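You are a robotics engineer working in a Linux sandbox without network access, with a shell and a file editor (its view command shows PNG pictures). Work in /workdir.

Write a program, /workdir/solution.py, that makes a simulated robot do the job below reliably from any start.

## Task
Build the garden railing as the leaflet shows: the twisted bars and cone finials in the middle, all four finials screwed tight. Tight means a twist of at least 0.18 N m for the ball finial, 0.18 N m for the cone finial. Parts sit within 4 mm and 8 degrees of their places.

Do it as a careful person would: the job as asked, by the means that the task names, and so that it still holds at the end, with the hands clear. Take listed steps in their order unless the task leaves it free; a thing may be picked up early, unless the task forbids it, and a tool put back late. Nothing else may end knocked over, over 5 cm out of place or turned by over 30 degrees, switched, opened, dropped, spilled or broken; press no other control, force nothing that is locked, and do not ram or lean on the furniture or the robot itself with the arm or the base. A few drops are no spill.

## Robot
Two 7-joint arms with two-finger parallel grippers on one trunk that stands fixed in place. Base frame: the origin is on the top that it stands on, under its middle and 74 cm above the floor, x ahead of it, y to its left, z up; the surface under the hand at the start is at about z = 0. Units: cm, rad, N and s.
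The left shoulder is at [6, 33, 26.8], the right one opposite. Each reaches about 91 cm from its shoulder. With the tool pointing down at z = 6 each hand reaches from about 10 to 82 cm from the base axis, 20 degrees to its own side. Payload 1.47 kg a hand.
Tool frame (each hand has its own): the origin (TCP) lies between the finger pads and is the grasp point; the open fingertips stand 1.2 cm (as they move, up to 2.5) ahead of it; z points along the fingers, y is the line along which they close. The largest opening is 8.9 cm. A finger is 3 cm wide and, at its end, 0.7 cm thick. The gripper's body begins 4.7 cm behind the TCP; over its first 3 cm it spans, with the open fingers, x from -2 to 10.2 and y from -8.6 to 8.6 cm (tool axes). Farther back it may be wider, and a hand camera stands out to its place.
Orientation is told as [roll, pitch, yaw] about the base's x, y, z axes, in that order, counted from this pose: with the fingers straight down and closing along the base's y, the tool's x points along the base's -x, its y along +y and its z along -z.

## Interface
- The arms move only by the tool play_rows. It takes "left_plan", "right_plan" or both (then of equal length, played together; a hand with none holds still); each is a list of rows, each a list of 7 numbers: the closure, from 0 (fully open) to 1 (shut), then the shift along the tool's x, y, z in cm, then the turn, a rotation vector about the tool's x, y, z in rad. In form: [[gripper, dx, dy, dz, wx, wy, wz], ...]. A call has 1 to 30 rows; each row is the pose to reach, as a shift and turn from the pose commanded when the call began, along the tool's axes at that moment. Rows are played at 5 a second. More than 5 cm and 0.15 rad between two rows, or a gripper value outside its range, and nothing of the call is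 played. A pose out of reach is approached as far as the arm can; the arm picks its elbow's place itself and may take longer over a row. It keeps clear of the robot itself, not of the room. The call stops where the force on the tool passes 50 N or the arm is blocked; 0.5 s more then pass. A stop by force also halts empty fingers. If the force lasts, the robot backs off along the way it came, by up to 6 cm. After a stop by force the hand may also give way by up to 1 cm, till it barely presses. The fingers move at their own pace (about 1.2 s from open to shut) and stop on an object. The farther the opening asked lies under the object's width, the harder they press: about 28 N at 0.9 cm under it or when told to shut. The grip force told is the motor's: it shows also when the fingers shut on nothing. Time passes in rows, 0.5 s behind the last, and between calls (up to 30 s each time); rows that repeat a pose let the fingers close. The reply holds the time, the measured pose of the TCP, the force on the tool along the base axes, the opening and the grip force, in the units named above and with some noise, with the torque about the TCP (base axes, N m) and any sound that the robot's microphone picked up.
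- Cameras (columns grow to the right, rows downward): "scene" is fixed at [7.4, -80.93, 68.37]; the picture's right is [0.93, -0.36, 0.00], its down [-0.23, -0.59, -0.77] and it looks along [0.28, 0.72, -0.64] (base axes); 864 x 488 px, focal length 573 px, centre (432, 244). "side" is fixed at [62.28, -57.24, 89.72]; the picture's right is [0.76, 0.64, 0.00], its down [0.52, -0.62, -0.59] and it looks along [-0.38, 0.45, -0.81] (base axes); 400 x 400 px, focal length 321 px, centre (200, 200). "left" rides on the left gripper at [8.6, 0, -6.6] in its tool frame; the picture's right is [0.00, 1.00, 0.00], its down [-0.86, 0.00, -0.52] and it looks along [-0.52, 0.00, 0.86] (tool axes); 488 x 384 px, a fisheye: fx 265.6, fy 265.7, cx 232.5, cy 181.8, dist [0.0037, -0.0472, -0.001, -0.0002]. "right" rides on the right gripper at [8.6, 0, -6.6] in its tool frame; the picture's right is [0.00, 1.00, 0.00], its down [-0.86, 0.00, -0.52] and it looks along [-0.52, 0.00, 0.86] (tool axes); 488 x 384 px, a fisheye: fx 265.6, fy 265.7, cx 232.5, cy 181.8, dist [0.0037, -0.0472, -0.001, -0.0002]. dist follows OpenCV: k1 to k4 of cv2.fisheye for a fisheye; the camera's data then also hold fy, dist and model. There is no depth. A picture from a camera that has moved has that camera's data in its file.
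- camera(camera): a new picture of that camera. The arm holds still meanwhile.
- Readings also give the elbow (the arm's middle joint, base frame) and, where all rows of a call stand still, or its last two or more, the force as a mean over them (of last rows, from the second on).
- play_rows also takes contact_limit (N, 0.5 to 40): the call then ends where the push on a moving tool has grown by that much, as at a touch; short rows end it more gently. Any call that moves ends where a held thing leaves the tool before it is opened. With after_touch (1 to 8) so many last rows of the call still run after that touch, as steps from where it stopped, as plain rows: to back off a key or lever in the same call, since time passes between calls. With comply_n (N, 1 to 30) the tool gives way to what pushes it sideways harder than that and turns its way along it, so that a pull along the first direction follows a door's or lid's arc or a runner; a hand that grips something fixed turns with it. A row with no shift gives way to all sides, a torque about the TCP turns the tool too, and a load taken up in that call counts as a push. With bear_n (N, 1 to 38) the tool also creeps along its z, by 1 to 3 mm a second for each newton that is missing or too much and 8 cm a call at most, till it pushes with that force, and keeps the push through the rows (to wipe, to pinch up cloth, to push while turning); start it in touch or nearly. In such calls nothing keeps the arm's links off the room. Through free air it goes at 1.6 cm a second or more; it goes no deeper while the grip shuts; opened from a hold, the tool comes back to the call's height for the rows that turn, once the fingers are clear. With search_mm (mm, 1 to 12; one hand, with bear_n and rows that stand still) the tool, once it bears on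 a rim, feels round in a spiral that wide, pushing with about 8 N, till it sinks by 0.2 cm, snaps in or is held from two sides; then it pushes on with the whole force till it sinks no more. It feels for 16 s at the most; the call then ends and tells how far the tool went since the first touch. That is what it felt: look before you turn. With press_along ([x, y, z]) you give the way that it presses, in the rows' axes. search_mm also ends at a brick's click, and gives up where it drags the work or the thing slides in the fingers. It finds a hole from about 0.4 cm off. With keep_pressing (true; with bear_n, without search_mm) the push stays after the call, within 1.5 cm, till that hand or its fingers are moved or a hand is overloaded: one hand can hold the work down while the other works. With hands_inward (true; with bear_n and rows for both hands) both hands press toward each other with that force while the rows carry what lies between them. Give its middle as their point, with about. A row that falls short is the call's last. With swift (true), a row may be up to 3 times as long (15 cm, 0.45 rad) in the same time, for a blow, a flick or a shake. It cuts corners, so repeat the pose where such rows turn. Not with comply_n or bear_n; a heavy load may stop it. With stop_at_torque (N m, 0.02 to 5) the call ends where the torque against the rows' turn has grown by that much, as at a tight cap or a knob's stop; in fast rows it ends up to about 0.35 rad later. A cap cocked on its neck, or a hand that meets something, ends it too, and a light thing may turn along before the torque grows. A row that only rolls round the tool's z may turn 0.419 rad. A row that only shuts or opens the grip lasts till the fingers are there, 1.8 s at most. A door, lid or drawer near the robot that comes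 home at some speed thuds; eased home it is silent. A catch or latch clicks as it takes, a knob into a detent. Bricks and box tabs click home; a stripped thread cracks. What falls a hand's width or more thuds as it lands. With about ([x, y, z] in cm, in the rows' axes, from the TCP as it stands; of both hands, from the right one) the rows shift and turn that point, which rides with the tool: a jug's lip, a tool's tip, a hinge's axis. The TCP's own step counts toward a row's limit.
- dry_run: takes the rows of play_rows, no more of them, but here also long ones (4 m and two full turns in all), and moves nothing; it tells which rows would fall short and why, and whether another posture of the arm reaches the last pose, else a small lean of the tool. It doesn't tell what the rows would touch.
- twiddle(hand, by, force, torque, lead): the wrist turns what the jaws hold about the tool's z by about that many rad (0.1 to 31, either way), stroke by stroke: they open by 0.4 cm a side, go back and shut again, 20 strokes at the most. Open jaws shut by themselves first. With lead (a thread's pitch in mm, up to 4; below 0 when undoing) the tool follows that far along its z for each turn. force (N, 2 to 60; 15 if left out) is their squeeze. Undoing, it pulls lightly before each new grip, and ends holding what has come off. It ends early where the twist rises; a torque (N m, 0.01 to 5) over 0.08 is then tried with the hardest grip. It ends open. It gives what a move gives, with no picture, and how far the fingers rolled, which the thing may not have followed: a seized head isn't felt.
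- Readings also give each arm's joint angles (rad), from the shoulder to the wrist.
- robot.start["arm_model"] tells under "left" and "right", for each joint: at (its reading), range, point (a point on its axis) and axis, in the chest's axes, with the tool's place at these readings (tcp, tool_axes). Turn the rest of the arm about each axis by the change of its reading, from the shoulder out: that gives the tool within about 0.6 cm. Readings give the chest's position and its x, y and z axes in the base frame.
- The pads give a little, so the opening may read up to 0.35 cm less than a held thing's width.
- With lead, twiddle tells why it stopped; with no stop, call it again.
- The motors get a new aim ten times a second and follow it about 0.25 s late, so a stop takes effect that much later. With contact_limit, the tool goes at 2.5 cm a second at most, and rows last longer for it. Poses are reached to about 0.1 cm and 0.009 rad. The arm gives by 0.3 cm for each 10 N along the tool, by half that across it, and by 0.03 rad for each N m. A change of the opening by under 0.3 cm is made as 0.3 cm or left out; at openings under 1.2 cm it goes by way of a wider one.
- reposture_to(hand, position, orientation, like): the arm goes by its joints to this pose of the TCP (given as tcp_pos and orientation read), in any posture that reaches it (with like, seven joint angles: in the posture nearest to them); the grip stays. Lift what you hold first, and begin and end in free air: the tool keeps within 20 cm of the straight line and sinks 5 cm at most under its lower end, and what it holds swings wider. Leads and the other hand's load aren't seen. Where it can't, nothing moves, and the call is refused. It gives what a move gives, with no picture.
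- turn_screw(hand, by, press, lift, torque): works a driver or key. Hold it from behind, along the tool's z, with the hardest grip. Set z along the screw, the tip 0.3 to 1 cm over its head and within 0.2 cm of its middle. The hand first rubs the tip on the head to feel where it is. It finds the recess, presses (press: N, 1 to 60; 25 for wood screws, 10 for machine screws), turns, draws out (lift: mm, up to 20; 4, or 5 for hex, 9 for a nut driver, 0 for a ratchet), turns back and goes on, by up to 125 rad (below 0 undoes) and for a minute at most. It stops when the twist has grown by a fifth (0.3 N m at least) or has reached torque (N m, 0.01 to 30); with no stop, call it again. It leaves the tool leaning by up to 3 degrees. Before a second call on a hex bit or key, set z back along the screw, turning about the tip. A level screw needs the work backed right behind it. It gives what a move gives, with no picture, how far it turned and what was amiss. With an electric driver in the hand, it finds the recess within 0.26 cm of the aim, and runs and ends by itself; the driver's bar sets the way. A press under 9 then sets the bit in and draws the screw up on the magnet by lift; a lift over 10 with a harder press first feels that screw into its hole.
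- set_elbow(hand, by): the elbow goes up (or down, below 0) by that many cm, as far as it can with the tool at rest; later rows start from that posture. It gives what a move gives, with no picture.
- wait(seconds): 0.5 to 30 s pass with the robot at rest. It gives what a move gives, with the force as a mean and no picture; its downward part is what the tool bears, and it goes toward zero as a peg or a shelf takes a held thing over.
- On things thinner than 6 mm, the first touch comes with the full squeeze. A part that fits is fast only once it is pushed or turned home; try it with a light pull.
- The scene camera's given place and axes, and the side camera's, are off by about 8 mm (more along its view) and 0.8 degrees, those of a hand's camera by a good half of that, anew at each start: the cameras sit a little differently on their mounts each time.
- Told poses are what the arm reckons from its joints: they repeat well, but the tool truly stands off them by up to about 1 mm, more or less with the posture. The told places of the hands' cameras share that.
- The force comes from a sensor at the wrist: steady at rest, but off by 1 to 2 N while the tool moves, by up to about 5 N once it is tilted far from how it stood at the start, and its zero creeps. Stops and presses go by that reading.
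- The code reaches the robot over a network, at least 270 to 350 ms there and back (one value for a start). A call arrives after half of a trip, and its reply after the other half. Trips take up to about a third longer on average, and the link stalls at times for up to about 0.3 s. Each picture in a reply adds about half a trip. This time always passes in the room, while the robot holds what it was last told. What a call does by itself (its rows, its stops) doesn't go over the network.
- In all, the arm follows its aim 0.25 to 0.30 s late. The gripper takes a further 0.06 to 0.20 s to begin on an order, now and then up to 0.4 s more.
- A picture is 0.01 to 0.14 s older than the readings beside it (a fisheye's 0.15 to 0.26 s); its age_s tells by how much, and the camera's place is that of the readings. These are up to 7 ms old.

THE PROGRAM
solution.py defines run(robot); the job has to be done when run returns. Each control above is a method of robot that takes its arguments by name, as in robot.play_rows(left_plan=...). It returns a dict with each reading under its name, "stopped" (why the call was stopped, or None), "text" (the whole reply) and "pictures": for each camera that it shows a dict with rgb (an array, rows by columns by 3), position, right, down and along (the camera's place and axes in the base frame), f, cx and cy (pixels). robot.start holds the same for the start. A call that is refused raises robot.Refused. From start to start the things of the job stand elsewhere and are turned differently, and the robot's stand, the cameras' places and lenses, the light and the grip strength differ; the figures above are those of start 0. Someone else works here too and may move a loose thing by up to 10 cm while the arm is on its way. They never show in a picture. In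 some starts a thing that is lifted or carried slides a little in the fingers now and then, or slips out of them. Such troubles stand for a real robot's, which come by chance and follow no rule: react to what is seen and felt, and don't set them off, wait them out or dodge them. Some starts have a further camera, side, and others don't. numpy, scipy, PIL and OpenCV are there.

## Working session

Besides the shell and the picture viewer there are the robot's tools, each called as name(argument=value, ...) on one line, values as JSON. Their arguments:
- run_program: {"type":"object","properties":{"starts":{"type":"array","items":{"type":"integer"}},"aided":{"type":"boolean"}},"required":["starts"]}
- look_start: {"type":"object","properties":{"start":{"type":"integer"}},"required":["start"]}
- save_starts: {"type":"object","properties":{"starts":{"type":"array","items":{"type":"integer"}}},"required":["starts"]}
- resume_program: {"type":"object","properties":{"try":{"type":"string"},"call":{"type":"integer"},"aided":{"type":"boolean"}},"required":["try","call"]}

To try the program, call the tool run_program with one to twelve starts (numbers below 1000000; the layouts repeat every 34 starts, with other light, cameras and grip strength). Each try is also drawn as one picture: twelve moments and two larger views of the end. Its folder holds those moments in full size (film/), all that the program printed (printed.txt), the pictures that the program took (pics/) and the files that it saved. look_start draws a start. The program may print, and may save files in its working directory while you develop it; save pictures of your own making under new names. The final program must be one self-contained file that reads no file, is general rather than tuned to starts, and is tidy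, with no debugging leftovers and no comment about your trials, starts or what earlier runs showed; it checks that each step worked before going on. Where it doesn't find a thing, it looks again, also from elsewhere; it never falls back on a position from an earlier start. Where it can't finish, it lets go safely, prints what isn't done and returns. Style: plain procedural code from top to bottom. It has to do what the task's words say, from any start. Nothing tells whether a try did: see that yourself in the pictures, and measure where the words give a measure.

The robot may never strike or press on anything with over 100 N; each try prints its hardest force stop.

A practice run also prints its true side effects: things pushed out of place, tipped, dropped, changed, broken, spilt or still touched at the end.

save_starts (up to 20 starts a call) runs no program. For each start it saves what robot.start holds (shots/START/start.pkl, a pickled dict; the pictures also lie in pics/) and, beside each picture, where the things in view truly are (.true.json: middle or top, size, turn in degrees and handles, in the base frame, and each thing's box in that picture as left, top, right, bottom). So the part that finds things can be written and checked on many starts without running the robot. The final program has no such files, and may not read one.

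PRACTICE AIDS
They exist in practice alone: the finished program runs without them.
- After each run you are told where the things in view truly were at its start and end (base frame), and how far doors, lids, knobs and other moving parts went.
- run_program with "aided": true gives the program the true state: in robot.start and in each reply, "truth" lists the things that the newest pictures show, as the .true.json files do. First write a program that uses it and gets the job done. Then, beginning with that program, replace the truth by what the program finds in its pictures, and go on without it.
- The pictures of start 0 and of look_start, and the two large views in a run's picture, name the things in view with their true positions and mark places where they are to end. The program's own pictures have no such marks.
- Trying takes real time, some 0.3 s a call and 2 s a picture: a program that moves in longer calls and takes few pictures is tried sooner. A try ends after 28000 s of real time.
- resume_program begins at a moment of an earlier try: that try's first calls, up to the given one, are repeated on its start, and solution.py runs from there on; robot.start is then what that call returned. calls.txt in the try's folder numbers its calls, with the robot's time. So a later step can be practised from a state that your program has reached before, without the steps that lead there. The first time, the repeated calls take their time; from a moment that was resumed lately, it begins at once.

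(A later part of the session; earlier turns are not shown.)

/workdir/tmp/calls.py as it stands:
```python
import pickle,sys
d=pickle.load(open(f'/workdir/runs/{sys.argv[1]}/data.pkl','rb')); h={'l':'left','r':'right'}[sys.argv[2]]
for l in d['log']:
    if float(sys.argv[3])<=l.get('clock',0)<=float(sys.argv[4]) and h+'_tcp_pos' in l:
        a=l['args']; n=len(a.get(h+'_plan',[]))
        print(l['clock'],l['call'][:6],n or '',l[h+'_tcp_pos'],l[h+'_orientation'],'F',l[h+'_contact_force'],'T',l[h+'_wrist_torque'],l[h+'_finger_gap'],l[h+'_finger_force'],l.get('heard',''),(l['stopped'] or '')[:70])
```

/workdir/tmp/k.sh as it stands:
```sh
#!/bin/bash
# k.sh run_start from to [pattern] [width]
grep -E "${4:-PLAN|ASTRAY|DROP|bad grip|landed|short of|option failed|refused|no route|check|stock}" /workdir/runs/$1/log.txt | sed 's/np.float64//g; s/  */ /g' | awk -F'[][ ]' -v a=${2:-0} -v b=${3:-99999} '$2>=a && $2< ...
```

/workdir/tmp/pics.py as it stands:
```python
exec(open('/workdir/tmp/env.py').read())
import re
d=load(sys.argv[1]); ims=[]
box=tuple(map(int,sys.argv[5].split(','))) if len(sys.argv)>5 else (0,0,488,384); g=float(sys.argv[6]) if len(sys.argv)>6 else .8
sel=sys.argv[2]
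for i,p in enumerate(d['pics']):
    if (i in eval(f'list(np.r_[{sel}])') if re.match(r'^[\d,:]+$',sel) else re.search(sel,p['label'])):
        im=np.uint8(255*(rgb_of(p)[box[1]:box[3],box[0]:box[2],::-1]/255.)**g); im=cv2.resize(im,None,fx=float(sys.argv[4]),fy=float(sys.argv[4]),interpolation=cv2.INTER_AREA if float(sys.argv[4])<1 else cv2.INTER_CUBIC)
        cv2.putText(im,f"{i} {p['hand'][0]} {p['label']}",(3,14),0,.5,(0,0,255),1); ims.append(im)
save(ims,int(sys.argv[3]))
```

```bash
cd /workdir; tmp/k.sh 019_start242 0 99999 "PLAN|ASTRAY|DROP|bad grip|short of|option failed|no route|check|MOVE|down |press|\] in -?[0-9]|refit|TRUE|found tw|found pl|grip|dragged" 190 | head -90
```

```text
[168 p29] PLAN twisted -4.0 left 7.1 0 [41.927 14.881 0.8 ] 0.0
[191 p30] refit twisted [-0.101 0.1 0. ] 0.01 0.77 0.61 []
[194 p30] TRUE twisted bar [42.0, 14.9, 10.3] [0.8, 19.8] -86.0 0
[200 p30] grip [41.86, 14.85, 15.52] [-0.003, 0.009, -1.503] F [0.1, -0.1, 0.2] gap 1.2
[207 p30] MOVE [23.08, -7.44, 48.03] [-0.009, -0.003, -2.894] F [-4.3, -3.1, -2.1] gap 0.0 heard: thud stopped (left hand): the held thing left the tool; the commanded pose is now the measur
[207 p30] no route
[207 p30] ASTRAY the part has left the fingers
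[208 p30] MOVE [23.68, -7.17, 48.14] [-0.007, 0.003, -2.873] F [0.1, 0.1, -0.1] gap 3.8
[247 p38] found twisted 0.64 [46.874 9.446 0.75 ] 1.57
[247 p38] TRUE twisted bar [42.6, 4.9, 10.3] [0.8, 19.8] -86.0 0
[266 p40] short of ['twisted']
[311 p45] short of ['twisted']
[370 p50] found twisted 0.5 [46.919 7.833 0.75 ] 1.57
[370 p50] TRUE twisted bar [42.6, 4.9, 10.3] [0.8, 19.8] -86.0 0
[391 p51] short of ['twisted']
[457 p56] short of ['twisted']
[498 p61] PLAN twisted -4.0 right 6.9 0 [42.464 4.992 0.8 ] 0.01
[517 p62] refit twisted [ 0.132 0.141 -0. ] 0.0 0.88 0.63 []
[521 p62] TRUE twisted bar [42.6, 4.9, 10.3] [0.8, 19.8] -86.0 0
[526 p62] grip [42.64, 5.2, 15.52] [-0.006, -0.002, -1.497] F [-0.6, -0.2, 0.6] gap 1.2
[552 p64] MOVE [23.62, -14.93, 19.36] [-0.004, 0.008, -3.14] F [-0.9, -0.3, -1.7] gap 1.2
[573 p66] TRUE twisted bar [21.2, -9.4, 3.3] [2.3, 4.3] 39.0 90
[577 p66] in -0.87 [23.47, -15.84, 18.49] [0.0, 0.019, -3.138] F [-0.5, -0.4, -1.7] gap 1.2
[581 p66] down -0.02 [23.53, -15.86, 15.94] [0.0, 0.019, -3.14] F [-0.4, -0.4, -2.0] gap 1.2
[586 p67] check twisted [((-0.06), 0.68), ((0.38), 0.49), ((1.51), 0.37), ((1.86), 0.42), ((2.58), 0.2), ((3.23), 0.14)]
[586 p67] TRUE twisted bar [21.2, -9.4, 3.3] [2.3, 4.3] 39.0 90
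[618 p75] short of ['twisted']
[653 p80] short of ['twisted']
[699 p83] no route
[699 p83] option failed [-8.575 18.125 33.662] 1.7868263244628908
[710 p85] PLAN twisted 4.0 left 6.8 0 [41.792 14.997 0.802] 0.04
[719 p86] refit twisted [ 0.091 -0.302 0.002] 0.07 0.23 0.0 []
[719 p86] ASTRAY the twisted bar is not where it was
[753 p94] PLAN twisted 4.0 right 6.8 0 [41.796 14.947 0.801] 0.04
[763 p95] refit twisted [-0.484 -0.175 0.002] 0.06 0.29 0.0 []
[767 p95] TRUE twisted bar [21.2, -9.4, 3.3] [2.3, 4.3] 39.0 90
[772 p95] bad grip [42.02, 14.53, 15.52] [0.016, -0.037, 1.642] F [-0.3, -0.5, -0.3] gap 0.0
[777 p95] ASTRAY the twisted bar cannot be gripped as planned
[810 p103] found twisted 0.54 [46.688 9.546 3.606] 1.63
[810 p103] TRUE twisted bar [21.2, -9.4, 3.3] [2.3, 4.3] 39.0 90
[831 p105] found twisted 0.55 [46.924 9.96 0.75 ] 1.57
[831 p105] TRUE twisted bar [21.2, -9.4, 3.3] [2.3, 4.3] 39.0 90
[831 p105] PLAN drag twisted [46.499 17.949 0.75 ] 1.57
[858 p105] MOVE [47.22, 16.58, 5.18] [0.0, 0.452, 1.178] F [0.0, -0.3, -0.8] gap 0.0
[862 p105] dragged [49.13, 20.96, 2.86] [-0.002, 0.457, 1.175] F [-2.3, -3.8, 6.5] gap 0.0
[879 p107] found twisted 0.61 [59.226 13.862 15.717] 0.38
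[879 p107] TRUE twisted bar [21.2, -9.4, 3.3] [2.3, 4.3] 39.0 90
[897 p109] ASTRAY the twisted bar is not where it was put
[938 p117] short of ['twisted']
[989 p122] short of ['twisted']
[1046 p127] found twisted 0.53 [ -7.668 -15.757 11.9 ] 2.13
[1046 p127] TRUE twisted bar [23.5, -16.0, 10.7] [1.2, 20.2] 180.0 0
[1046 p127] PLAN twisted 4.0 right 2.9 1.0 stop rough [ -7.063 -22.498 16.165] 2.13
[1066 p128] refit twisted [ 0.181 -0.004 -0. ] 2.13 0.1 0.0 []
[1066 p128] ASTRAY the twisted bar is not where it was
[1109 p136] found twisted 0.59 [46.869 8.805 0.75 ] 1.57
[1109 p136] TRUE twisted bar [21.2, -9.4, 3.3] [2.3, 4.3] 39.0 90
[1133 p138] found twisted 0.5 [46.968 8.813 0.75 ] 1.57
[1133 p138] TRUE twisted bar [21.2, -9.4, 3.3] [2.3, 4.3] 39.0 90
[1133 p138] PLAN drag twisted [46.49 16.799 0.75 ] 1.57
[1169 p138] dragged [49.26, 17.93, 2.86] [-0.002, 0.454, 1.18] F [-2.2, -2.9, 4.5] gap 0.0
[1187 p140] ASTRAY the twisted bar is not where it was put
[1224 p148] PLAN twisted 4.0 right 6.8 0 [41.525 14.958 0.801] 0.04
[1233 p149] refit twisted [0.047 0.487 0.011] 0.11 0.28 0.08 []
[1237 p149] TRUE twisted bar [21.2, -9.4, 3.3] [2.3, 4.3] 39.0 90
[1242 p149] bad grip [41.85, 14.55, 15.52] [-0.018, 0.033, -1.487] F [-0.7, -1.0, 0.0] gap 0.0
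[1247 p149] ASTRAY the twisted bar cannot be gripped as planned
[1279 p157] short of ['twisted']
[1326 p162] PLAN twisted 4.0 left 6.8 0 [41.568 14.932 0.802] 0.04
[1341 p163] refit twisted [ 0.045 -0.031 0. ] 0.04 0.09 0.0 []
[1345 p163] TRUE twisted bar [21.2, -9.4, 3.3] [2.3, 4.3] 39.0 90
[1350 p163] bad grip [41.86, 14.44, 15.49] [0.016, -0.037, 1.655] F [-0.4, 0.0, -0.9] gap 0.0
[1355 p163] ASTRAY the twisted bar cannot be gripped as planned
[1388 p171] short of ['twisted']
[1434 p176] short of ['twisted']
[1494 p181] short of ['twisted']
[1539 p186] found twisted 0.6 [ 22.074 -10.511 3.649] 1.54
[1539 p186] TRUE twisted bar [23.5, -16.0, 10.7] [1.2, 20.2] 180.0 0
[1568 p188] found twisted 0.74 [ 22.097 -10.594 3.378] 1.57
[1568 p188] TRUE twisted bar [23.5, -16.0, 10.7] [1.2, 20.2] 180.0 0
[1568 p188] PLAN twisted 4.0 left 5.0 0 [ 27.305 -16.666 3.359] 1.57
[1581 p189] refit twisted [0.012 0.134 0. ] 1.57 0.64 0.71 []
[1584 p190] refit twisted [ 0.015 -0.03 -0. ] 1.57 0.52 0.7 []
[1584 p190] TRUE twisted bar [23.5, -16.0, 10.7] [1.2, 20.2] 180.0 0
[1591 p190] grip [18.32, -6.15, 4.61] [0.002, 0.802, 2.283] F [-0.2, 0.3, -1.1] gap 1.45
[1647 p194] TRUE twisted bar [23.5, -16.0, 10.7] [1.2, 20.2] 180.0 0
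[1651 p194] in -0.84 [24.47, -7.91, 17.64] [0.0, -0.705, -3.137] F [-0.6, 0.4, -2.9] gap 1.2
[1655 p194] down -0.36 [24.52, -7.92, 14.72] [0.002, -0.705, -3.137] F [-0.4, 0.3, -3.0] gap 1.2
[1660 p195] check twisted [((0.26), 0.21), ((0.63), 0.16), ((1.18), 0.15), ((1.94), 0.09), ((2.58), -0.0), ((3.23), 0.03)]
[1660 p195] TRUE twisted bar [19.1, -7.8, 4.0] [-0.2, 8.2] -75.0 69
```

```bash
cd /workdir; cat tmp/drops.py | head -30; for r in runs/019_*; do echo "== $r"; grep -E "ASTRAY" $r/log.txt | sed 's/ASTRAY the //; s/ p[0-9]*\]/]/' | tr '\n' ';' | cut -c1-900; echo; done
```

```text
import pickle,glob,re,sys,numpy as np
np.set_printoptions(precision=1,suppress=True,linewidth=200)
for f in sorted(sum([glob.glob(f'runs/{p}/data.pkl') for p in sys.argv[1:]],[])):
    try: d=pickle.load(open(f,'rb'))
    except Exception as e: continue
    L=[l for l in d['log'] if 'left_finger_gap' in l and l['call']!='dry_run']; grips=0; out=[]
    for h in ('left','right'):
        held=None
        for i,l in enumerate(L):
            g,F=l[h+'_finger_gap'],l[h+'_finger_force']
            if held is None and g>.5 and F>8 and l['call']=='play_rows': held=(l['clock'],np.array(l[h+'_tcp_pos']),g); grips+=1
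            elif held is not None and (g<.3 or 'left the' in (l['stopped'] or '')):
                out.append(f"   {h} t={l['clock']:.0f} after {L[i-1]['clock']-held[0]:.0f}..{l['clock']-held[0]:.0f}s from {held[1]} at {np.array(l[h+'_tcp_pos'])} w={held[2]} {l['call']} {(l['stopped'] or '')[:50]}"); held=None
            elif held is not None and F<3: held=None
    print(f[5:17],'grips',grips); print('\n'.join(out)) if out else 0
== runs/019_start1043
[233] twisted bar has left the fingers;[418] twisted bar cannot be gripped as planned;[494] twisted bar cannot be gripped as planned;[577] twisted bar cannot be gripped as planned;[660] twisted bar cannot be gripped as planned;[755] twisted bar cannot be gripped as planned;[1128] ASTRAY there is no way for the plain bar;

== runs/019_start1044
[233] twisted bar has left the fingers;[299] twisted bar is not where it was;[376] twisted bar is not where it was;[589] twisted bar is not where it was;[662] twisted bar cannot be gripped as planned;[1008] ASTRAY there is no way for the plain bar;

== runs/019_start239
[671] knuckle has left the fingers;[1722] ball finial has left the fingers;

== runs/019_start240
[600] knuckle is not where it was;[777] part has left the fingers;[1544] cone finial has left the fingers;[2614] ball finial is not where it was;

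== runs/019_start241
[1675] knuckle is not where it was;[1913] knuckle is not where it was;[2361] railing is not where it was;[2446] scrolled rail cannot be gripped as planned;[2526] scrolled rail cannot be gripped as planned;[2608] scrolled rail cannot be gripped as planned;[2692] scrolled rail cannot be gripped as planned;[2760] scrolled rail is not where it was;[2845] scrolled rail cannot be gripped as planned;[2933] scrolled rail cannot be gripped as planned;[3015] scrolled rail cannot be gripped as planned;[3103] scrolled rail has left the fingers;[3198] scrolled rail cannot be gripped as planned;[3286] scrolled rail cannot be gripped as planned;[3367] scrolled rail cannot be gripped as planned;

== runs/019_start242
[207] part has left the fingers;[719] twisted bar is not where it was;[777] twisted bar cannot be gripped as planned;[897] twisted bar is not where it was put;[1066] twisted bar is not where it was;[1187] twisted bar is not where it was put;[1247] twisted bar cannot be gripped as planned;[1355] twisted bar cannot be gripped as planned;[1734] twisted bar cannot be gripped as planned;[1807] twisted bar cannot be gripped as planned;[1879] twisted bar cannot be gripped as planned;[1959] twisted bar cannot be gripped as planned;[2039] twisted bar cannot be gripped as planned;[2093] twisted bar cannot be gripped as planned;[2173] twisted bar cannot be gripped as planned;

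== runs/019_start245
[635] knuckle is not where it was;[1374] cone finial is not where it was;[2327] ASTRAY there is no way for the ball finial;[2475] ball finial is not where it was put;

== runs/019_start246
[1315] cone finial is not where it was;

== runs/019_start247
[1034] knuckle does not go in;[1133] knuckle cannot be gripped as planned;[1214] knuckle cannot be gripped as planned;[1295] knuckle cannot be gripped as planned;[1374] knuckle cannot be gripped as planned;[1457] knuckle cannot be gripped as planned;[2639] ball finial cannot be gripped as planned;

== runs/019_start249
[636] knuckle has left the fingers;[771] part has left the fingers;[1085] part has left the fingers;[1168] scrolled rail cannot be gripped as planned;[1857] cone finial cannot be gripped as planned;
```

```bash
cd /workdir; python3 tmp/pics.py 019_start242 30:38,84,85,94,190:195 4 0.7
```

```text
(no output)
```

View /workdir/tmp/a.png

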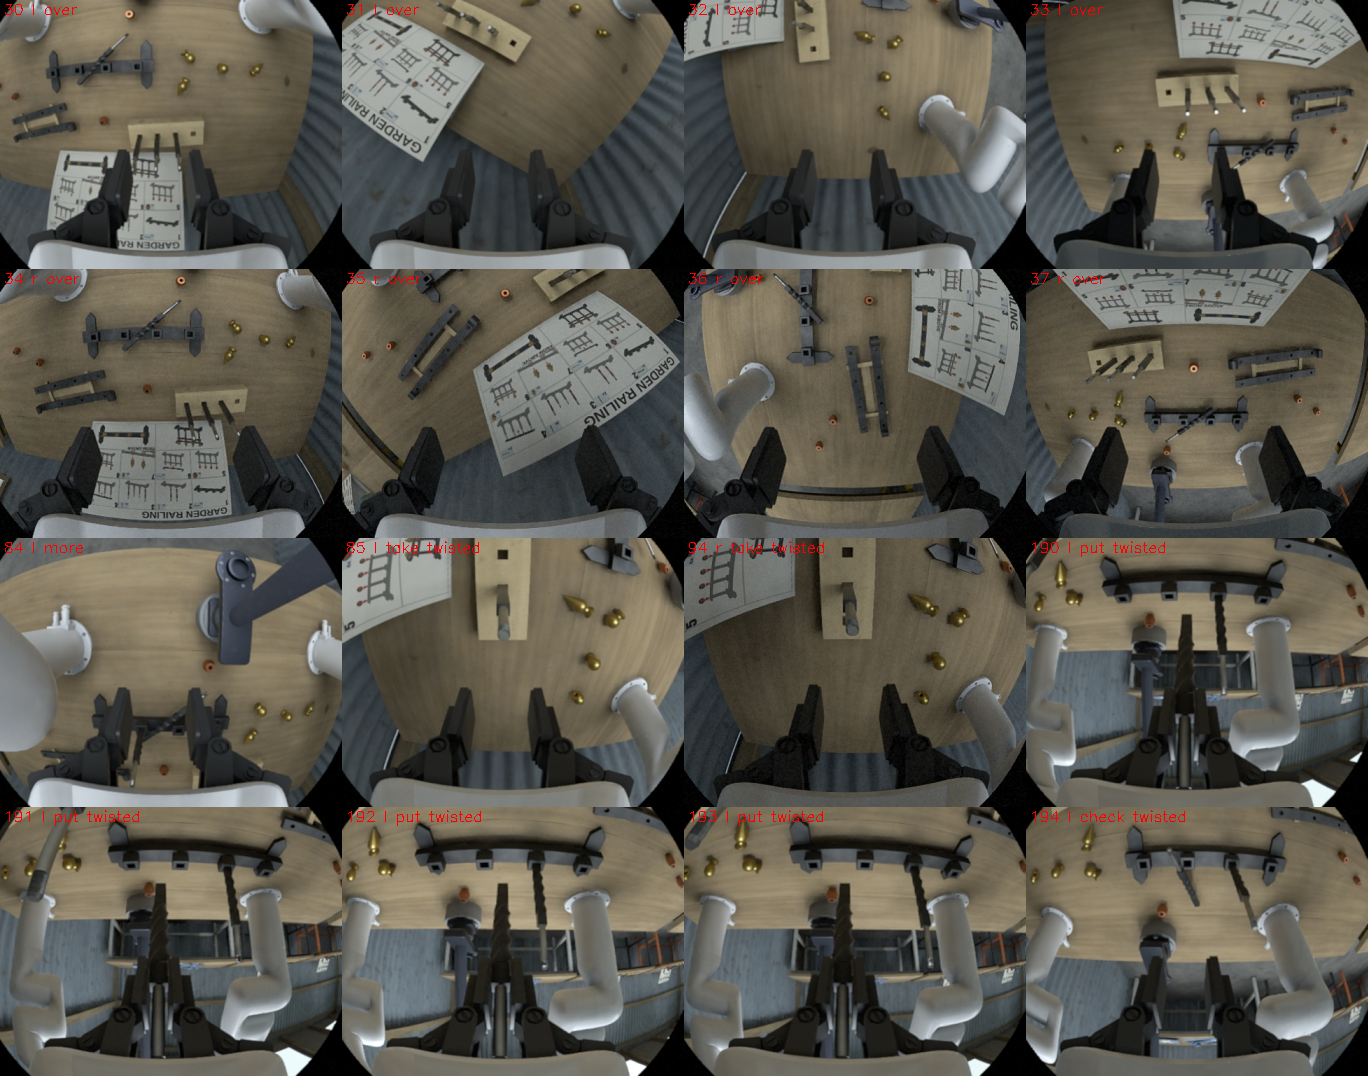

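```bash
cd /workdir; tmp/k.sh 019_start242 1590 1745 "." 200 | grep -v -E "identify|in place|\] bar |\] block" | head -60
```

```text
[1591 p190] grip [18.32, -6.15, 4.61] [0.002, 0.802, 2.283] F [-0.2, 0.3, -1.1] gap 1.45
[1608 p192] held twisted 0 0 [ 0.002 -0. 0. 0. -0.006 -0. ] 0.3
[1608 p192] held twisted 0 0.05 [-0.009 -0. -0. -0. 0.027 0. ] 0.27
[1608 p192] held twisted 0 -0.05 [ 0.012 0. 0. -0. -0.041 0. ] 0.43
[1608 p192] held twisted 0 0.12 [ 0.012 0. 0. -0. -0.041 0. ] 0.27
[1608 p192] held twisted 0 -0.12 [0. 0. 0. 0. 0. 0.] 0.0
[1608 p192] held twisted 0 0.2 [0. 0. 0. 0. 0. 0.] 0.0
[1608 p192] held twisted 0 -0.2 [0. 0. 0. 0. 0. 0.] 0.0
[1608 p192] railing [-0.048 0.125] 0.65
[1619 p192] over [-0.047 0.04 ]
[1637 p194] held twisted 0 0 [-0.01 0. -0. 0. 0.03 -0. ] 0.45
[1637 p194] held twisted 0 0.05 [ 0.006 -0. 0. 0. -0.019 -0. ] 0.45
[1637 p194] held twisted 0 -0.05 [0. 0. 0. 0. 0. 0.] 0.0
[1637 p194] held twisted 0 0.12 [ 0.004 0. 0. -0. -0.012 0. ] 0.2
[1637 p194] held twisted 0 -0.12 [0. 0. 0. 0. 0. 0.] 0.0
[1637 p194] held twisted 0 0.2 [-0.001 -0.003 -0. -0. 0.002 0. ] 0.2
[1637 p194] held twisted 0 -0.2 [-0. -0.002 -0. -0. 0. -0. ] 0.05
[1637 p194] railing [-0.022 0.011] 0.68
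[1647 p194] over [-0.05 -0.044]
[1647 p194] TRUE twisted bar [23.5, -16.0, 10.7] [1.2, 20.2] 180.0 0
[1651 p194] in -0.84 [24.47, -7.91, 17.64] [0.0, -0.705, -3.137] F [-0.6, 0.4, -2.9] gap 1.2
[1655 p194] down -0.36 [24.52, -7.92, 14.72] [0.002, -0.705, -3.137] F [-0.4, 0.3, -3.0] gap 1.2
[1660 p195] railing [ 0.061 -0.041] 0.77
[1660 p195] check twisted [((0.26), 0.21), ((0.63), 0.16), ((1.18), 0.15), ((1.94), 0.09), ((2.58), -0.0), ((3.23), 0.03)]
[1660 p195] TRUE twisted bar [19.1, -7.8, 4.0] [-0.2, 8.2] -75.0 69
[1664 p196] railing [-0.16 -0.101] 0.93
[1664 p196] check twisted [((0.01), 0.16), ((0.36), 0.1), ((1.21), 0.09), ((1.95), 0.1), ((2.59), 0.1), ((3.16), 0.06)]
[1664 p196] TRUE twisted bar [19.1, -7.8, 4.0] [-0.2, 8.2] -75.0 69
[1681 p200] parked left True
[1692 p204] railing [0.164 0.018] 0.8
[1692 p204] found twisted 0.69 [17.818 -8.128 3.553] 1.19
[1692 p204] TRUE twisted bar [19.1, -7.8, 4.0] [-0.2, 8.2] -75.0 69
[1709 p206] stock lea[60.3 -8.8 -0. ] foo[ 23.5 -11.9 -0. ] scr[ 43. -35.4 1.3] str[ 36.7 -36.6 1.4] knu[ 9.8 -2. 0. ] knu[ 39.1 -11. 0. ] knu[ 29.6 -45.4 0. ] knu[ 24.4 -56. 0. ] bal[19.8 11.6 1.2]L 
[1709 p206] PLAN twisted 4.0 left 6.3 0 [41.58 14.914 0.801] 0.03
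[1713 p206] parked right True
[1720 p207] refit twisted [-0.075 0.183 0.003] 0.07 0.3 0.1 []
[1724 p207] TRUE twisted bar [19.1, -7.8, 4.0] [-0.2, 8.2] -75.0 69
[1729 p207] bad grip [41.85, 14.54, 15.5] [-0.016, 0.03, -1.487] F [-0.2, 0.0, -1.1] gap 0.0
[1734 p207] ASTRAY the twisted bar cannot be gripped as planned
```

```bash
cd /workdir; tmp/k.sh 019_start242 207 400 "identify|found|\] bar " 230 | head -40; echo; tmp/k.sh 019_start242 586 720 "identify|found|\] bar " 230 | head -40
```

```text
[247 p38] bar twisted -7.5 0.41
[247 p38] bar plain -2.5 0.74
[247 p38] bar twisted 2.5 0.69
[247 p38] bar plain 7.5 0.75
[247 p38] identify [48.568 1.867 9.294] [0.098 0.073 0.993] [('tw0.1', 0.47), ('tw0.1', 0.4), ('tw0.1', 0.39), ('tw0.1', 0.35), ('tw0.1', 0.34), ('tw0.1', 0.32)]
[247 p38] identify [46.789 10.693 0.75 ] [ 0.068 -0.998 -0. ] [('tw1.6', 0.64), ('tw1.6', 0.62), ('tw1.6', 0.62), ('tw1.6', 0.61), ('tw1.6', 0.6), ('tw1.6', 0.58)]
[247 p38] identify [21.007 -8.33 7.029] [ 0.241 -0.062 0.969] [('tw0.3', 0.44), ('tw0.3', 0.44), ('tw0.3', 0.41), ('tw0.3', 0.39), ('tw0.3', 0.38), ('tw0.3', 0.36)]
[247 p38] found twisted 0.64 [46.874 9.446 0.75 ] 1.57
[266 p40] bar twisted -7.5 0.35
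[266 p40] bar plain -2.5 0.71
[266 p40] bar twisted 2.5 0.49
[266 p40] bar plain 7.5 0.71
[266 p40] identify [46.76 9.795 0.75 ] [ 0.067 -0.998 -0. ] [('tw1.6', 0.48), ('tw1.6', 0.48), ('tw1.6', 0.47), ('tw1.6', 0.46), ('tw1.6', 0.46), ('tw1.6', 0.42)]
[266 p40] identify [57.644 11.853 6.759] [-0.08 0.223 0.972] [('tw0.2', 0.23), ('tw0.2', 0.22), ('tw0.2', 0.21), ('tw0.2', 0.2), ('tw0.2', 0.19), ('tw0.2', 0.19)]
[266 p40] identify [47.08 5.901 0.75 ] [-0.073 0.997 0. ] [('tw1.6', 0.49), ('tw1.6', 0.48), ('tw1.6', 0.48), ('tw1.6', 0.48), ('tw1.6', 0.47), ('tw1.6', 0.47)]
[311 p45] bar twisted -7.5 0.35
[311 p45] bar plain -2.5 0.73
[311 p45] bar twisted 2.5 0.49
[311 p45] bar plain 7.5 0.72
[311 p45] identify [56.903 13.091 13.655] [-0.337 0.316 0.887] [('tw0.5', 0.32), ('tw0.5', 0.28), ('tw0.5', 0.28), ('tw0.4', 0.27), ('tw0.5', 0.23), ('tw0.5', 0.22)]
[311 p45] identify [47.01 6.504 0.75 ] [-0.076 0.997 0. ] [('tw1.6', 0.49), ('tw1.6', 0.48), ('tw1.6', 0.48), ('tw1.6', 0.48), ('tw1.6', 0.47), ('tw1.6', 0.46)]
[311 p45] identify [ 58.354 -30.913 8.262] [0.519 0.029 0.855] [('tw0.5', 0.26), ('tw0.5', 0.26), ('tw0.5', 0.25), ('tw0.5', 0.25), ('tw0.6', 0.24), ('tw0.6', 0.24)]
[370 p50] bar twisted -7.5 0.34
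[370 p50] bar plain -2.5 0.73
[370 p50] bar twisted 2.5 0.51
[370 p50] bar plain 7.5 0.72
[370 p50] identify [57.017 14.137 14.481] [-0.34 0.168 0.925] [('tw0.4', 0.27), ('tw0.4', 0.27), ('tw0.4', 0.24), ('tw0.4', 0.23), ('tw0.4', 0.22), ('tw0.4', 0.19)]
[370 p50] identify [47.012 6.586 0.75 ] [-0.075 0.997 -0. ] [('tw1.6', 0.5), ('tw1.6', 0.49), ('tw1.6', 0.48), ('tw1.6', 0.48), ('tw1.6', 0.48), ('tw1.6', 0.47)]
[370 p50] identify [ 58.725 -30.733 9.005] [ 0.537 -0.019 0.844] [('tw0.6', 0.27), ('tw0.6', 0.26), ('tw0.6', 0.26), ('tw0.6', 0.24), ('tw0.6', 0.22), ('tw0.6', 0.22)]
[370 p50] found twisted 0.5 [46.919 7.833 0.75 ] 1.57
[391 p51] bar twisted -7.5 0.25
[391 p51] bar plain -2.5 0.74
[391 p51] bar twisted 2.5 0.52
[391 p51] bar plain 7.5 0.67
[391 p51] identify [47.473 4.702 0.75 ] [-0.071 0.998 0. ] [('tw1.6', 0.44), ('tw1.6', 0.43), ('tw1.6', 0.42), ('tw1.6', 0.41), ('tw1.6', 0.41), ('tw1.6', 0.41)]
[391 p51] identify [59.781 12.582 8.188] [-0.316 0.177 0.932] [('tw0.4', 0.27), ('tw0.4', 0.27), ('tw0.4', 0.25), ('tw0.4', 0.25), ('tw0.4', 0.25), ('tw0.4', 0.23)]
[391 p51] identify [57.388 12.704 7.095] [-0.094 0.194 0.976] [('tw0.2', 0.34), ('tw0.2', 0.31), ('tw0.2', 0.3), ('tw0.2', 0.3), ('tw0.2', 0.29), ('tw0.2', 0.28)]

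[618 p75] bar twisted -7.5 0.44
[618 p75] bar plain -2.5 0.81
[618 p75] bar twisted 2.5 0.31
[618 p75] bar plain 7.5 0.8
[618 p75] identify [48.231 3.49 7.812] [ 0.111 -0.026 0.993] [('tw0.1', 0.42), ('tw0.1', 0.42), ('tw0.1', 0.38), ('tw0.1', 0.31), ('tw0.1', 0.3), ('tw0.1', 0.29)]
[618 p75] identify [46.62 10.769 3.932] [ 0.059 -0.996 -0.06 ] [('tw1.6', 0.45), ('tw1.6', 0.43), ('tw1.6', 0.43), ('tw1.5', 0.42), ('tw1.5', 0.41), ('tw1.6', 0.4)]
[618 p75] identify [20.889 -8.27 6.793] [ 0.226 -0.052 0.973] [('tw0.2', 0.46), ('tw0.2', 0.45), ('tw0.2', 0.45), ('tw0.2', 0.45), ('tw0.3', 0.43), ('tw0.2', 0.38)]
[653 p80] bar twisted -7.5 0.44
[653 p80] bar plain -2.5 0.83
[653 p80] bar twisted 2.5 0.31
[653 p80] bar plain 7.5 0.82
[653 p80] identify [48.293 -0.188 8.165] [0.102 0.251 0.962] [('tw0.3', 0.4), ('tw0.3', 0.36), ('tw0.3', 0.36), ('tw0.3', 0.36), ('tw0.3', 0.35), ('tw0.3', 0.34)]
[653 p80] identify [48.465 2.398 9.358] [0.065 0.159 0.985] [('tw0.2', 0.35), ('tw0.2', 0.35), ('tw0.2', 0.33), ('tw0.2', 0.33), ('tw0.2', 0.32), ('tw0.2', 0.32)]
[653 p80] identify [20.971 -8.299 7.12 ] [ 0.22 -0.044 0.974] [('tw0.2', 0.47), ('tw0.2', 0.46), ('tw0.2', 0.4), ('tw0.2', 0.4), ('tw0.2', 0.39), ('tw0.2', 0.35)]
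[710 p85] bar twisted -7.5 0.45
[710 p85] bar plain -2.5 0.81
[710 p85] bar twisted 2.5 0.32
[710 p85] bar plain 7.5 0.82
```

```bash
cd /workdir; for r in runs/019_* runs/016_start201; do echo "$r $(grep -h 'real time' $r/printed.txt) $(tail -1 $r/log.txt | cut -c1-20) $(wc -l < $r/calls.txt)"; done; tmp/k.sh 019_start247 960 1480 "PLAN|ASTRAY|bad grip|MOVE|down |press|\] in -?[0-9]|refit|TRUE|found|grip|held|gauge|over|pin" 200 | head -80
```

```text
runs/019_start1043 real time 1592 cpu 133 MB 266 [1307 p139] parked r 614
runs/019_start1044 real time 1388 cpu 126 MB 239 [1142 p130] parked l 535
runs/019_start239 real time 3549 cpu 190 MB 243 [2391 p167] parked r 930
runs/019_start240 real time 4306 cpu 296 MB 236 [2959 p228] parked l 1173
runs/019_start241 real time 4131 cpu 313 MB 266 [3371 p428] parked r 1570
runs/019_start242 real time 2574 cpu 356 MB 275 [2177 p271] parked l 942
runs/019_start245 real time 4421 cpu 224 MB 246 [2937 p237] parked r 1200
runs/019_start246 real time 4878 cpu 334 MB 252 [3292 p234] parked l 1295
runs/019_start247 real time 4601 cpu 353 MB 246 [3087 p239] parked l 1196
runs/019_start249 real time 3608 cpu 158 MB 276 [2508 p193] parked r 1009
runs/016_start201 real time 2592 cpu 187 MB 228 [2537 p192] parked l 1028
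[963 p89] press 20.19 [44.83, 0.77, 23.29] [0.003, -0.593, -3.091] F [0.1, -1.6, 3.7] gap 2.6 the left tool went since the first touch: [-0.04, 0.27, 0.0]
[973 p91] held knuckle 0 0 [-0.786 -0.014 0.061 -0. 0.025 0. ] 0.53
[973 p91] held knuckle 0 0.0 [-0.034 -0.019 0. 0. -0. -0. ] 0.6
[973 p91] pin [ 0.038 -0.008] 0.52
[978 p91] over [-0.024 0.04 ]
[978 p91] TRUE copper knuckle [44.7, 0.5, 22.1] [20.5, 23.6] 42.0 1
[980 p91] in 0.01 [44.9, 0.53, 23.3] [0.0, -0.602, -3.073] F [0.2, -1.1, 0.3] gap 2.6
[998 p91] press 20.20 [44.89, 0.8, 23.29] [0.0, -0.595, -3.091] F [0.2, -2.0, 4.0] gap 2.6 the left tool went since the first touch: [-0.03, 0.3, 0.01]
[1008 p93] held knuckle 0 0 [-0.237 0.048 0.078 0. 0.075 0. ] 0.61
[1008 p93] held knuckle 0 0.0 [ 0.059 0.024 0. 0.001 -0.005 -0. ] 0.56
[1008 p93] pin [ 0.062 -0.004] 0.67
[1013 p93] over [-0.006 0.019]
[1013 p93] TRUE copper knuckle [44.7, 0.5, 22.0] [20.5, 23.6] 42.0 1
[1015 p93] MOVE [44.92, 0.46, 23.28] [-0.002, -0.595, -3.075] F [-0.1, -0.9, 0.3] gap 2.6
[1015 p93] in -0.01 [44.92, 0.46, 23.28] [-0.002, -0.595, -3.075] F [-0.1, -0.9, 0.3] gap 2.6
[1033 p93] press 20.18 [44.99, 0.71, 23.28] [0.002, -0.593, -3.084] F [-0.6, -1.2, 3.9] gap 2.6 the left tool went since the first touch: [0.04, 0.23, 0.0]
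[1034 p93] ASTRAY the knuckle does not go in
[1036 p93] MOVE [44.96, 0.73, 23.26] [0.0, -0.593, -3.074] F [-0.1, -0.7, 0.3] gap 2.6
[1079 p101] found knuckle 0.83 [50.339 14.311 1.395] 1.22
[1079 p101] TRUE copper knuckle [50.2, 14.3, 1.4] [-0.5, 3.2] 91.0 70
[1090 p103] found knuckle 0.86 [50.325 14.294 1.395] 1.22
[1090 p103] TRUE copper knuckle [50.2, 14.3, 1.4] [-0.5, 3.2] 91.0 70
[1090 p103] PLAN knuckle 12.0 left 1.7 1.0 stop rough [50.137 15.69 0.88 ] 1.22
[1124 p104] refit knuckle [-0.038 -0.031 0. ] 1.22 0.6 0.88 []
[1127 p105] refit knuckle [ 0.027 -0.01 0. ] 1.22 0.7 0.9 []
[1127 p105] TRUE copper knuckle [50.2, 14.3, 1.4] [-0.5, 3.2] 91.0 70
[1129 p105] MOVE [50.37, 14.23, 4.29] [0.0, 0.0, 0.162] F [-0.5, -1.1, -0.1] gap 6.01
[1129 p105] bad grip [50.37, 14.23, 4.29] [0.0, 0.0, 0.162] F [-0.5, -1.1, -0.1] gap 6.01
[1133 p105] ASTRAY the knuckle cannot be gripped as planned
[1161 p113] found knuckle 0.78 [50.382 14.319 1.395] 1.22
[1161 p113] TRUE copper knuckle [50.2, 14.3, 1.4] [-0.5, 3.2] 91.0 70
[1173 p115] found knuckle 0.85 [50.359 14.293 1.395] 1.22
[1173 p115] TRUE copper knuckle [50.2, 14.3, 1.4] [-0.5, 3.2] 91.0 70
[1173 p115] PLAN knuckle 12.0 right 1.7 1.0 stop rough [50.193 15.692 0.88 ] 1.22
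[1203 p116] refit knuckle [-0.074 0.019 0. ] 1.22 0.53 0.86 []
[1207 p117] refit knuckle [ 0.035 -0.02 -0. ] 1.22 0.53 0.88 []
[1207 p117] TRUE copper knuckle [50.2, 14.3, 1.4] [-0.5, 3.2] 91.0 70
[1210 p117] MOVE [50.31, 14.37, 3.62] [-0.004, -0.002, 0.12] F [-0.6, 0.7, 0.6] gap 6.08
[1210 p117] bad grip [50.31, 14.37, 3.62] [-0.004, -0.002, 0.12] F [-0.6, 0.7, 0.6] gap 6.08
[1214 p117] ASTRAY the knuckle cannot be gripped as planned
[1247 p125] found knuckle 0.81 [50.365 14.32 1.395] 1.22
[1247 p125] TRUE copper knuckle [50.2, 14.3, 1.4] [-0.5, 3.2] 91.0 70
[1258 p127] found knuckle 0.83 [50.323 14.287 1.395] 1.22
[1258 p127] TRUE copper knuckle [50.2, 14.3, 1.4] [-0.5, 3.2] 91.0 70
[1258 p127] PLAN knuckle 12.0 left 1.7 2.0 stop rough [50.124 15.682 0.88 ] 1.22
[1284 p128] refit knuckle [-0.055 0.006 0. ] 1.22 0.6 0.91 []
[1287 p129] refit knuckle [-0.025 -0.02 0. ] 1.22 0.39 0.88 []
[1287 p129] TRUE copper knuckle [50.2, 14.3, 1.4] [-0.5, 3.2] 91.0 70
[1291 p129] bad grip [49.86, 14.13, 3.52] [0.003, 0.499, -2.951] F [-0.8, -1.2, -0.2] gap 6.04
[1295 p129] ASTRAY the knuckle cannot be gripped as planned
[1326 p137] found knuckle 0.79 [50.379 14.313 1.395] 1.22
[1326 p137] TRUE copper knuckle [50.2, 14.3, 1.4] [-0.5, 3.2] 91.0 70
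[1337 p139] found knuckle 0.85 [50.331 14.293 1.395] 1.22
[1337 p139] TRUE copper knuckle [50.2, 14.3, 1.4] [-0.5, 3.2] 91.0 70
[1337 p139] PLAN knuckle 12.0 right -0.2 2.0 stop rough [50.191 15.694 0.88 ] 1.22
[1363 p140] refit knuckle [-0.064 0.077 0. ] 1.22 0.62 0.87 []
[1366 p141] refit knuckle [-0.07 -0.038 0. ] 1.22 0.42 0.85 []
[1366 p141] TRUE copper knuckle [50.2, 14.3, 1.4] [-0.5, 3.2] 91.0 70
[1370 p141] MOVE [49.92, 14.25, 3.76] [0.005, 0.503, -2.88] F [-1.2, 1.0, 1.2] gap 6.08
[1370 p141] bad grip [49.92, 14.25, 3.76] [0.005, 0.503, -2.88] F [-1.2, 1.0, 1.2] gap 6.08
[1374 p141] ASTRAY the knuckle cannot be gripped as planned
[1407 p149] found knuckle 0.81 [50.37 14.325 1.395] 1.22
[1407 p149] TRUE copper knuckle [50.2, 14.3, 1.4] [-0.5, 3.2] 91.0 70
[1419 p151] found knuckle 0.82 [50.311 14.281 1.395] 1.22
[1419 p151] TRUE copper knuckle [50.2, 14.3, 1.4] [-0.5, 3.2] 91.0 70
[1419 p151] PLAN knuckle 12.0 left 1.7 2.2 stop rough [50.159 15.682 0.88 ] 1.22
[1446 p152] refit knuckle [-0.05 -0.06 0. ] 1.22 0.7 0.9 []
[1450 p153] refit knuckle [0.004 0.034 0. ] 1.22 0.8 0.92 []
[1450 p153] TRUE copper knuckle [50.2, 14.3, 1.4] [-0.5, 3.2] 91.0 70
[1454 p153] MOVE [50.39, 13.78, 4.02] [0.295, 0.002, 0.15] F [0.3, -1.1, -0.9] gap 6.01
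[1454 p153] bad grip [50.39, 13.78, 4.02] [0.295, 0.002, 0.15] F [0.3, -1.1, -0.9] gap 6.01
[1457 p153] ASTRAY the knuckle cannot be gripped as planned
```

```bash
cd /workdir; python3 tmp/calls.py 019_start247 l 1124 1135 | cut -c1-260; python3 tmp/calls.py 019_start247 r 1205 1214 | cut -c1-260; tmp/k.sh 019_start247 820 965 "PLAN|ASTRAY|bad grip|MOVE|down |press|\] in -?[0-9]|refit|TRUE|found|grip|held|gauge|over|pin|landed" 200 | head -60;  tmp/k.sh 019_start247 1457 1560 "PLAN|ASTRAY|bad grip|MOVE|down |press|\] in -?[0-9]|refit|TRUE|grip|held|gauge|over|pin|landed" 200 | head -30; python3 tmp/pics.py 019_start247 80:93,103,104,116 4 0.7
```

```text
1127.0 play_r 3 [50.33, 14.27, 5.82] [0.006, 0.002, 0.152] F [-0.3, -1.2, -0.5] T [0.2, -0.02, 0.03] 6.01 0.0  
1129.4 play_r 5 [50.37, 14.23, 4.29] [0.0, 0.0, 0.162] F [-0.5, -1.1, -0.1] T [0.17, -0.03, 0.04] 6.01 0.0  stopped in row 5 (left hand): the force on the tool changed by as much
1130.4 play_r 1 [50.37, 14.24, 4.28] [0.002, 0.0, 0.162] F [-0.4, -1.0, -0.1] T [0.17, -0.03, 0.04] 6.01 0.2  
1131.9 play_r 3 [50.34, 14.23, 7.28] [0.0, -0.002, 0.162] F [-0.1, -1.2, -0.5] T [0.2, 0.01, 0.04] 6.01 0.1  
1133.1 play_r 2 [50.31, 14.27, 10.28] [0.002, -0.002, 0.162] F [-0.5, -1.1, -0.9] T [0.18, -0.05, 0.03] 6.01 0.0  
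1206.7 play_r 3 [50.33, 14.33, 5.84] [-0.002, -0.002, 0.12] F [-0.2, 0.8, 0.6] T [-0.11, -0.03, 0.0] 6.08 0.0  
1209.0 play_r 5 [50.31, 14.39, 3.7] [-0.004, -0.002, 0.12] F [-0.9, 0.7, 2.1] T [-0.19, -0.01, -0.03] 6.08 0.2  
1210.4 play_r 4 [50.31, 14.37, 3.62] [-0.004, -0.002, 0.12] F [-0.6, 0.7, 0.6] T [-0.12, -0.02, -0.02] 6.08 0.2  stopped in row 3 (right hand): the force on the tool changed by as muc
1211.5 play_r 1 [50.33, 14.37, 3.66] [-0.002, -0.002, 0.12] F [-0.4, 0.9, 0.7] T [-0.12, -0.02, -0.01] 6.08 0.1  
1213.1 play_r 4 [50.35, 14.34, 6.65] [-0.002, -0.002, 0.12] F [-0.1, 0.7, 0.5] T [-0.11, -0.01, 0.0] 6.08 0.0  
[823 p80] refit knuckle [-0.202 -0.136 -0. ] 0.0 0.8 0.93 [0.5]
[826 p81] refit knuckle [-0.067 -0.05 0. ] 0.0 0.59 0.93 []
[826 p81] TRUE copper knuckle [5.9, -18.6, 1.5] [0.0, 3.0] 67.0 0
[832 p81] grip [6.07, -18.55, 3.07] [0.002, -0.601, -2.616] F [-0.1, -0.9, 0.2] gap 2.6
[850 p83] held knuckle 0 0 [-0.035 0.13 0.053 0.001 0.031 -0. ] 0.63
[850 p83] held knuckle 0 0.0 [ 0.149 0.122 0. -0.001 -0.001 0. ] 0.51
[850 p83] pin [0.06 0.018] 0.62
[856 p83] over [-0.031 -0.031]
[856 p83] TRUE copper knuckle [44.7, 0.5, 22.1] [20.6, 23.6] 40.0 0
[858 p83] MOVE [44.86, 0.56, 23.3] [0.003, -0.6, -3.098] F [-0.5, -0.6, 0.3] gap 2.6
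[858 p83] in 0.03 [44.86, 0.56, 23.3] [0.003, -0.6, -3.098] F [-0.5, -0.6, 0.3] gap 2.6
[875 p83] press 20.25 [44.66, 0.63, 23.32] [0.007, -0.597, -3.105] F [0.5, -1.0, 3.8] gap 2.6 the left tool went since the first touch: [-0.23, 0.07, 0.0]
[885 p85] held knuckle 0 0 [-0.188 0.003 0.032 -0. 0.026 -0. ] 0.59
[885 p85] held knuckle 0 0.0 [-0.079 -0.022 0. -0.001 -0. 0. ] 0.59
[885 p85] pin [ 0.03 -0.002] 0.56
[890 p85] over [ 0.046 -0.003]
[893 p85] gauge 0.02 [-0.1 -1. 0.4]
[902 p87] held knuckle 0 0 [-0.136 0.033 0.057 0.001 0.032 -0. ] 0.6
[902 p87] held knuckle 0 0.0 [ 0.073 0.028 0. -0. -0.001 -0. ] 0.53
[902 p87] pin [ 0.043 -0.003] 0.6
[908 p87] over [ 0.045 -0.025]
[908 p87] TRUE copper knuckle [44.6, 0.5, 22.0] [20.5, 23.6] 40.0 0
[910 p87] MOVE [44.88, 0.52, 23.3] [0.005, -0.6, -3.093] F [0.3, -0.9, 0.2] gap 2.6
[910 p87] in 0.01 [44.88, 0.52, 23.3] [0.005, -0.6, -3.093] F [0.3, -0.9, 0.2] gap 2.6
[928 p87] press 20.19 [44.87, 0.72, 23.28] [0.009, -0.6, -3.108] F [-0.6, -1.1, 3.8] gap 2.6 the left tool went since the first touch: [0.01, 0.22, 0.0]
[938 p89] held knuckle 0 0 [-0.671 -0.025 0.084 0.001 0.012 0. ] 0.59
[938 p89] held knuckle 0 0.0 [-0.43 -0.056 0. -0. -0. -0. ] 0.2
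[938 p89] pin [0.057 0.009] 0.62
[943 p89] over [-0.017 0.03 ]
[943 p89] TRUE copper knuckle [44.7, 0.5, 22.0] [20.5, 23.5] 42.0 0
[945 p89] in 0.00 [44.85, 0.52, 23.3] [0.0, -0.592, -3.072] F [0.0, -1.0, 0.3] gap 2.6
[963 p89] press 20.19 [44.83, 0.77, 23.29] [0.003, -0.593, -3.091] F [0.1, -1.6, 3.7] gap 2.6 the left tool went since the first touch: [-0.04, 0.27, 0.0]
[1457 p153] ASTRAY the knuckle cannot be gripped as planned
[1487 p161] TRUE copper knuckle [50.2, 14.3, 1.4] [-0.5, 3.2] 91.0 70
[1497 p163] TRUE copper knuckle [50.2, 14.3, 1.4] [-0.5, 3.2] 91.0 70
[1497 p163] PLAN knuckle 12.0 left 1.6 2.2 stop rough [50.173 15.695 0.88 ] 1.22
[1530 p164] refit knuckle [ 0.062 0.01 -0. ] 1.22 0.52 0.88 []
[1533 p165] refit knuckle [-0.194 -0.084 -0. ] 1.22 0.51 0.91 []
[1533 p165] TRUE copper knuckle [50.2, 14.3, 1.4] [-0.5, 3.2] 91.0 70
[1539 p165] grip [50.22, 14.68, 3.18] [-0.304, -0.004, 0.175] F [0.5, -0.9, -0.6] gap 3.0
[1550 p165] MOVE [50.44, 36.96, 8.36] [-0.3, 0.002, -1.569] F [-0.1, -1.3, -1.5] gap 3.0 stops so far: 1, the hardest at 50 N stopped in row 3 (left hand): the force on the tool passed its limit at 50
[1555 p165] MOVE [50.33, 36.77, 6.31] [-0.302, 0.003, -2.093] F [0.1, -0.7, -2.2] gap 3.0 stops so far: 1, the hardest at 50 N
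[1555 p165] landed 3.13 [50.33, 36.77, 6.31] [-0.302, 0.003, -2.093] F [0.1, -0.7, -2.2] gap 3.0 stops so far: 1, the hardest at 50 N
```

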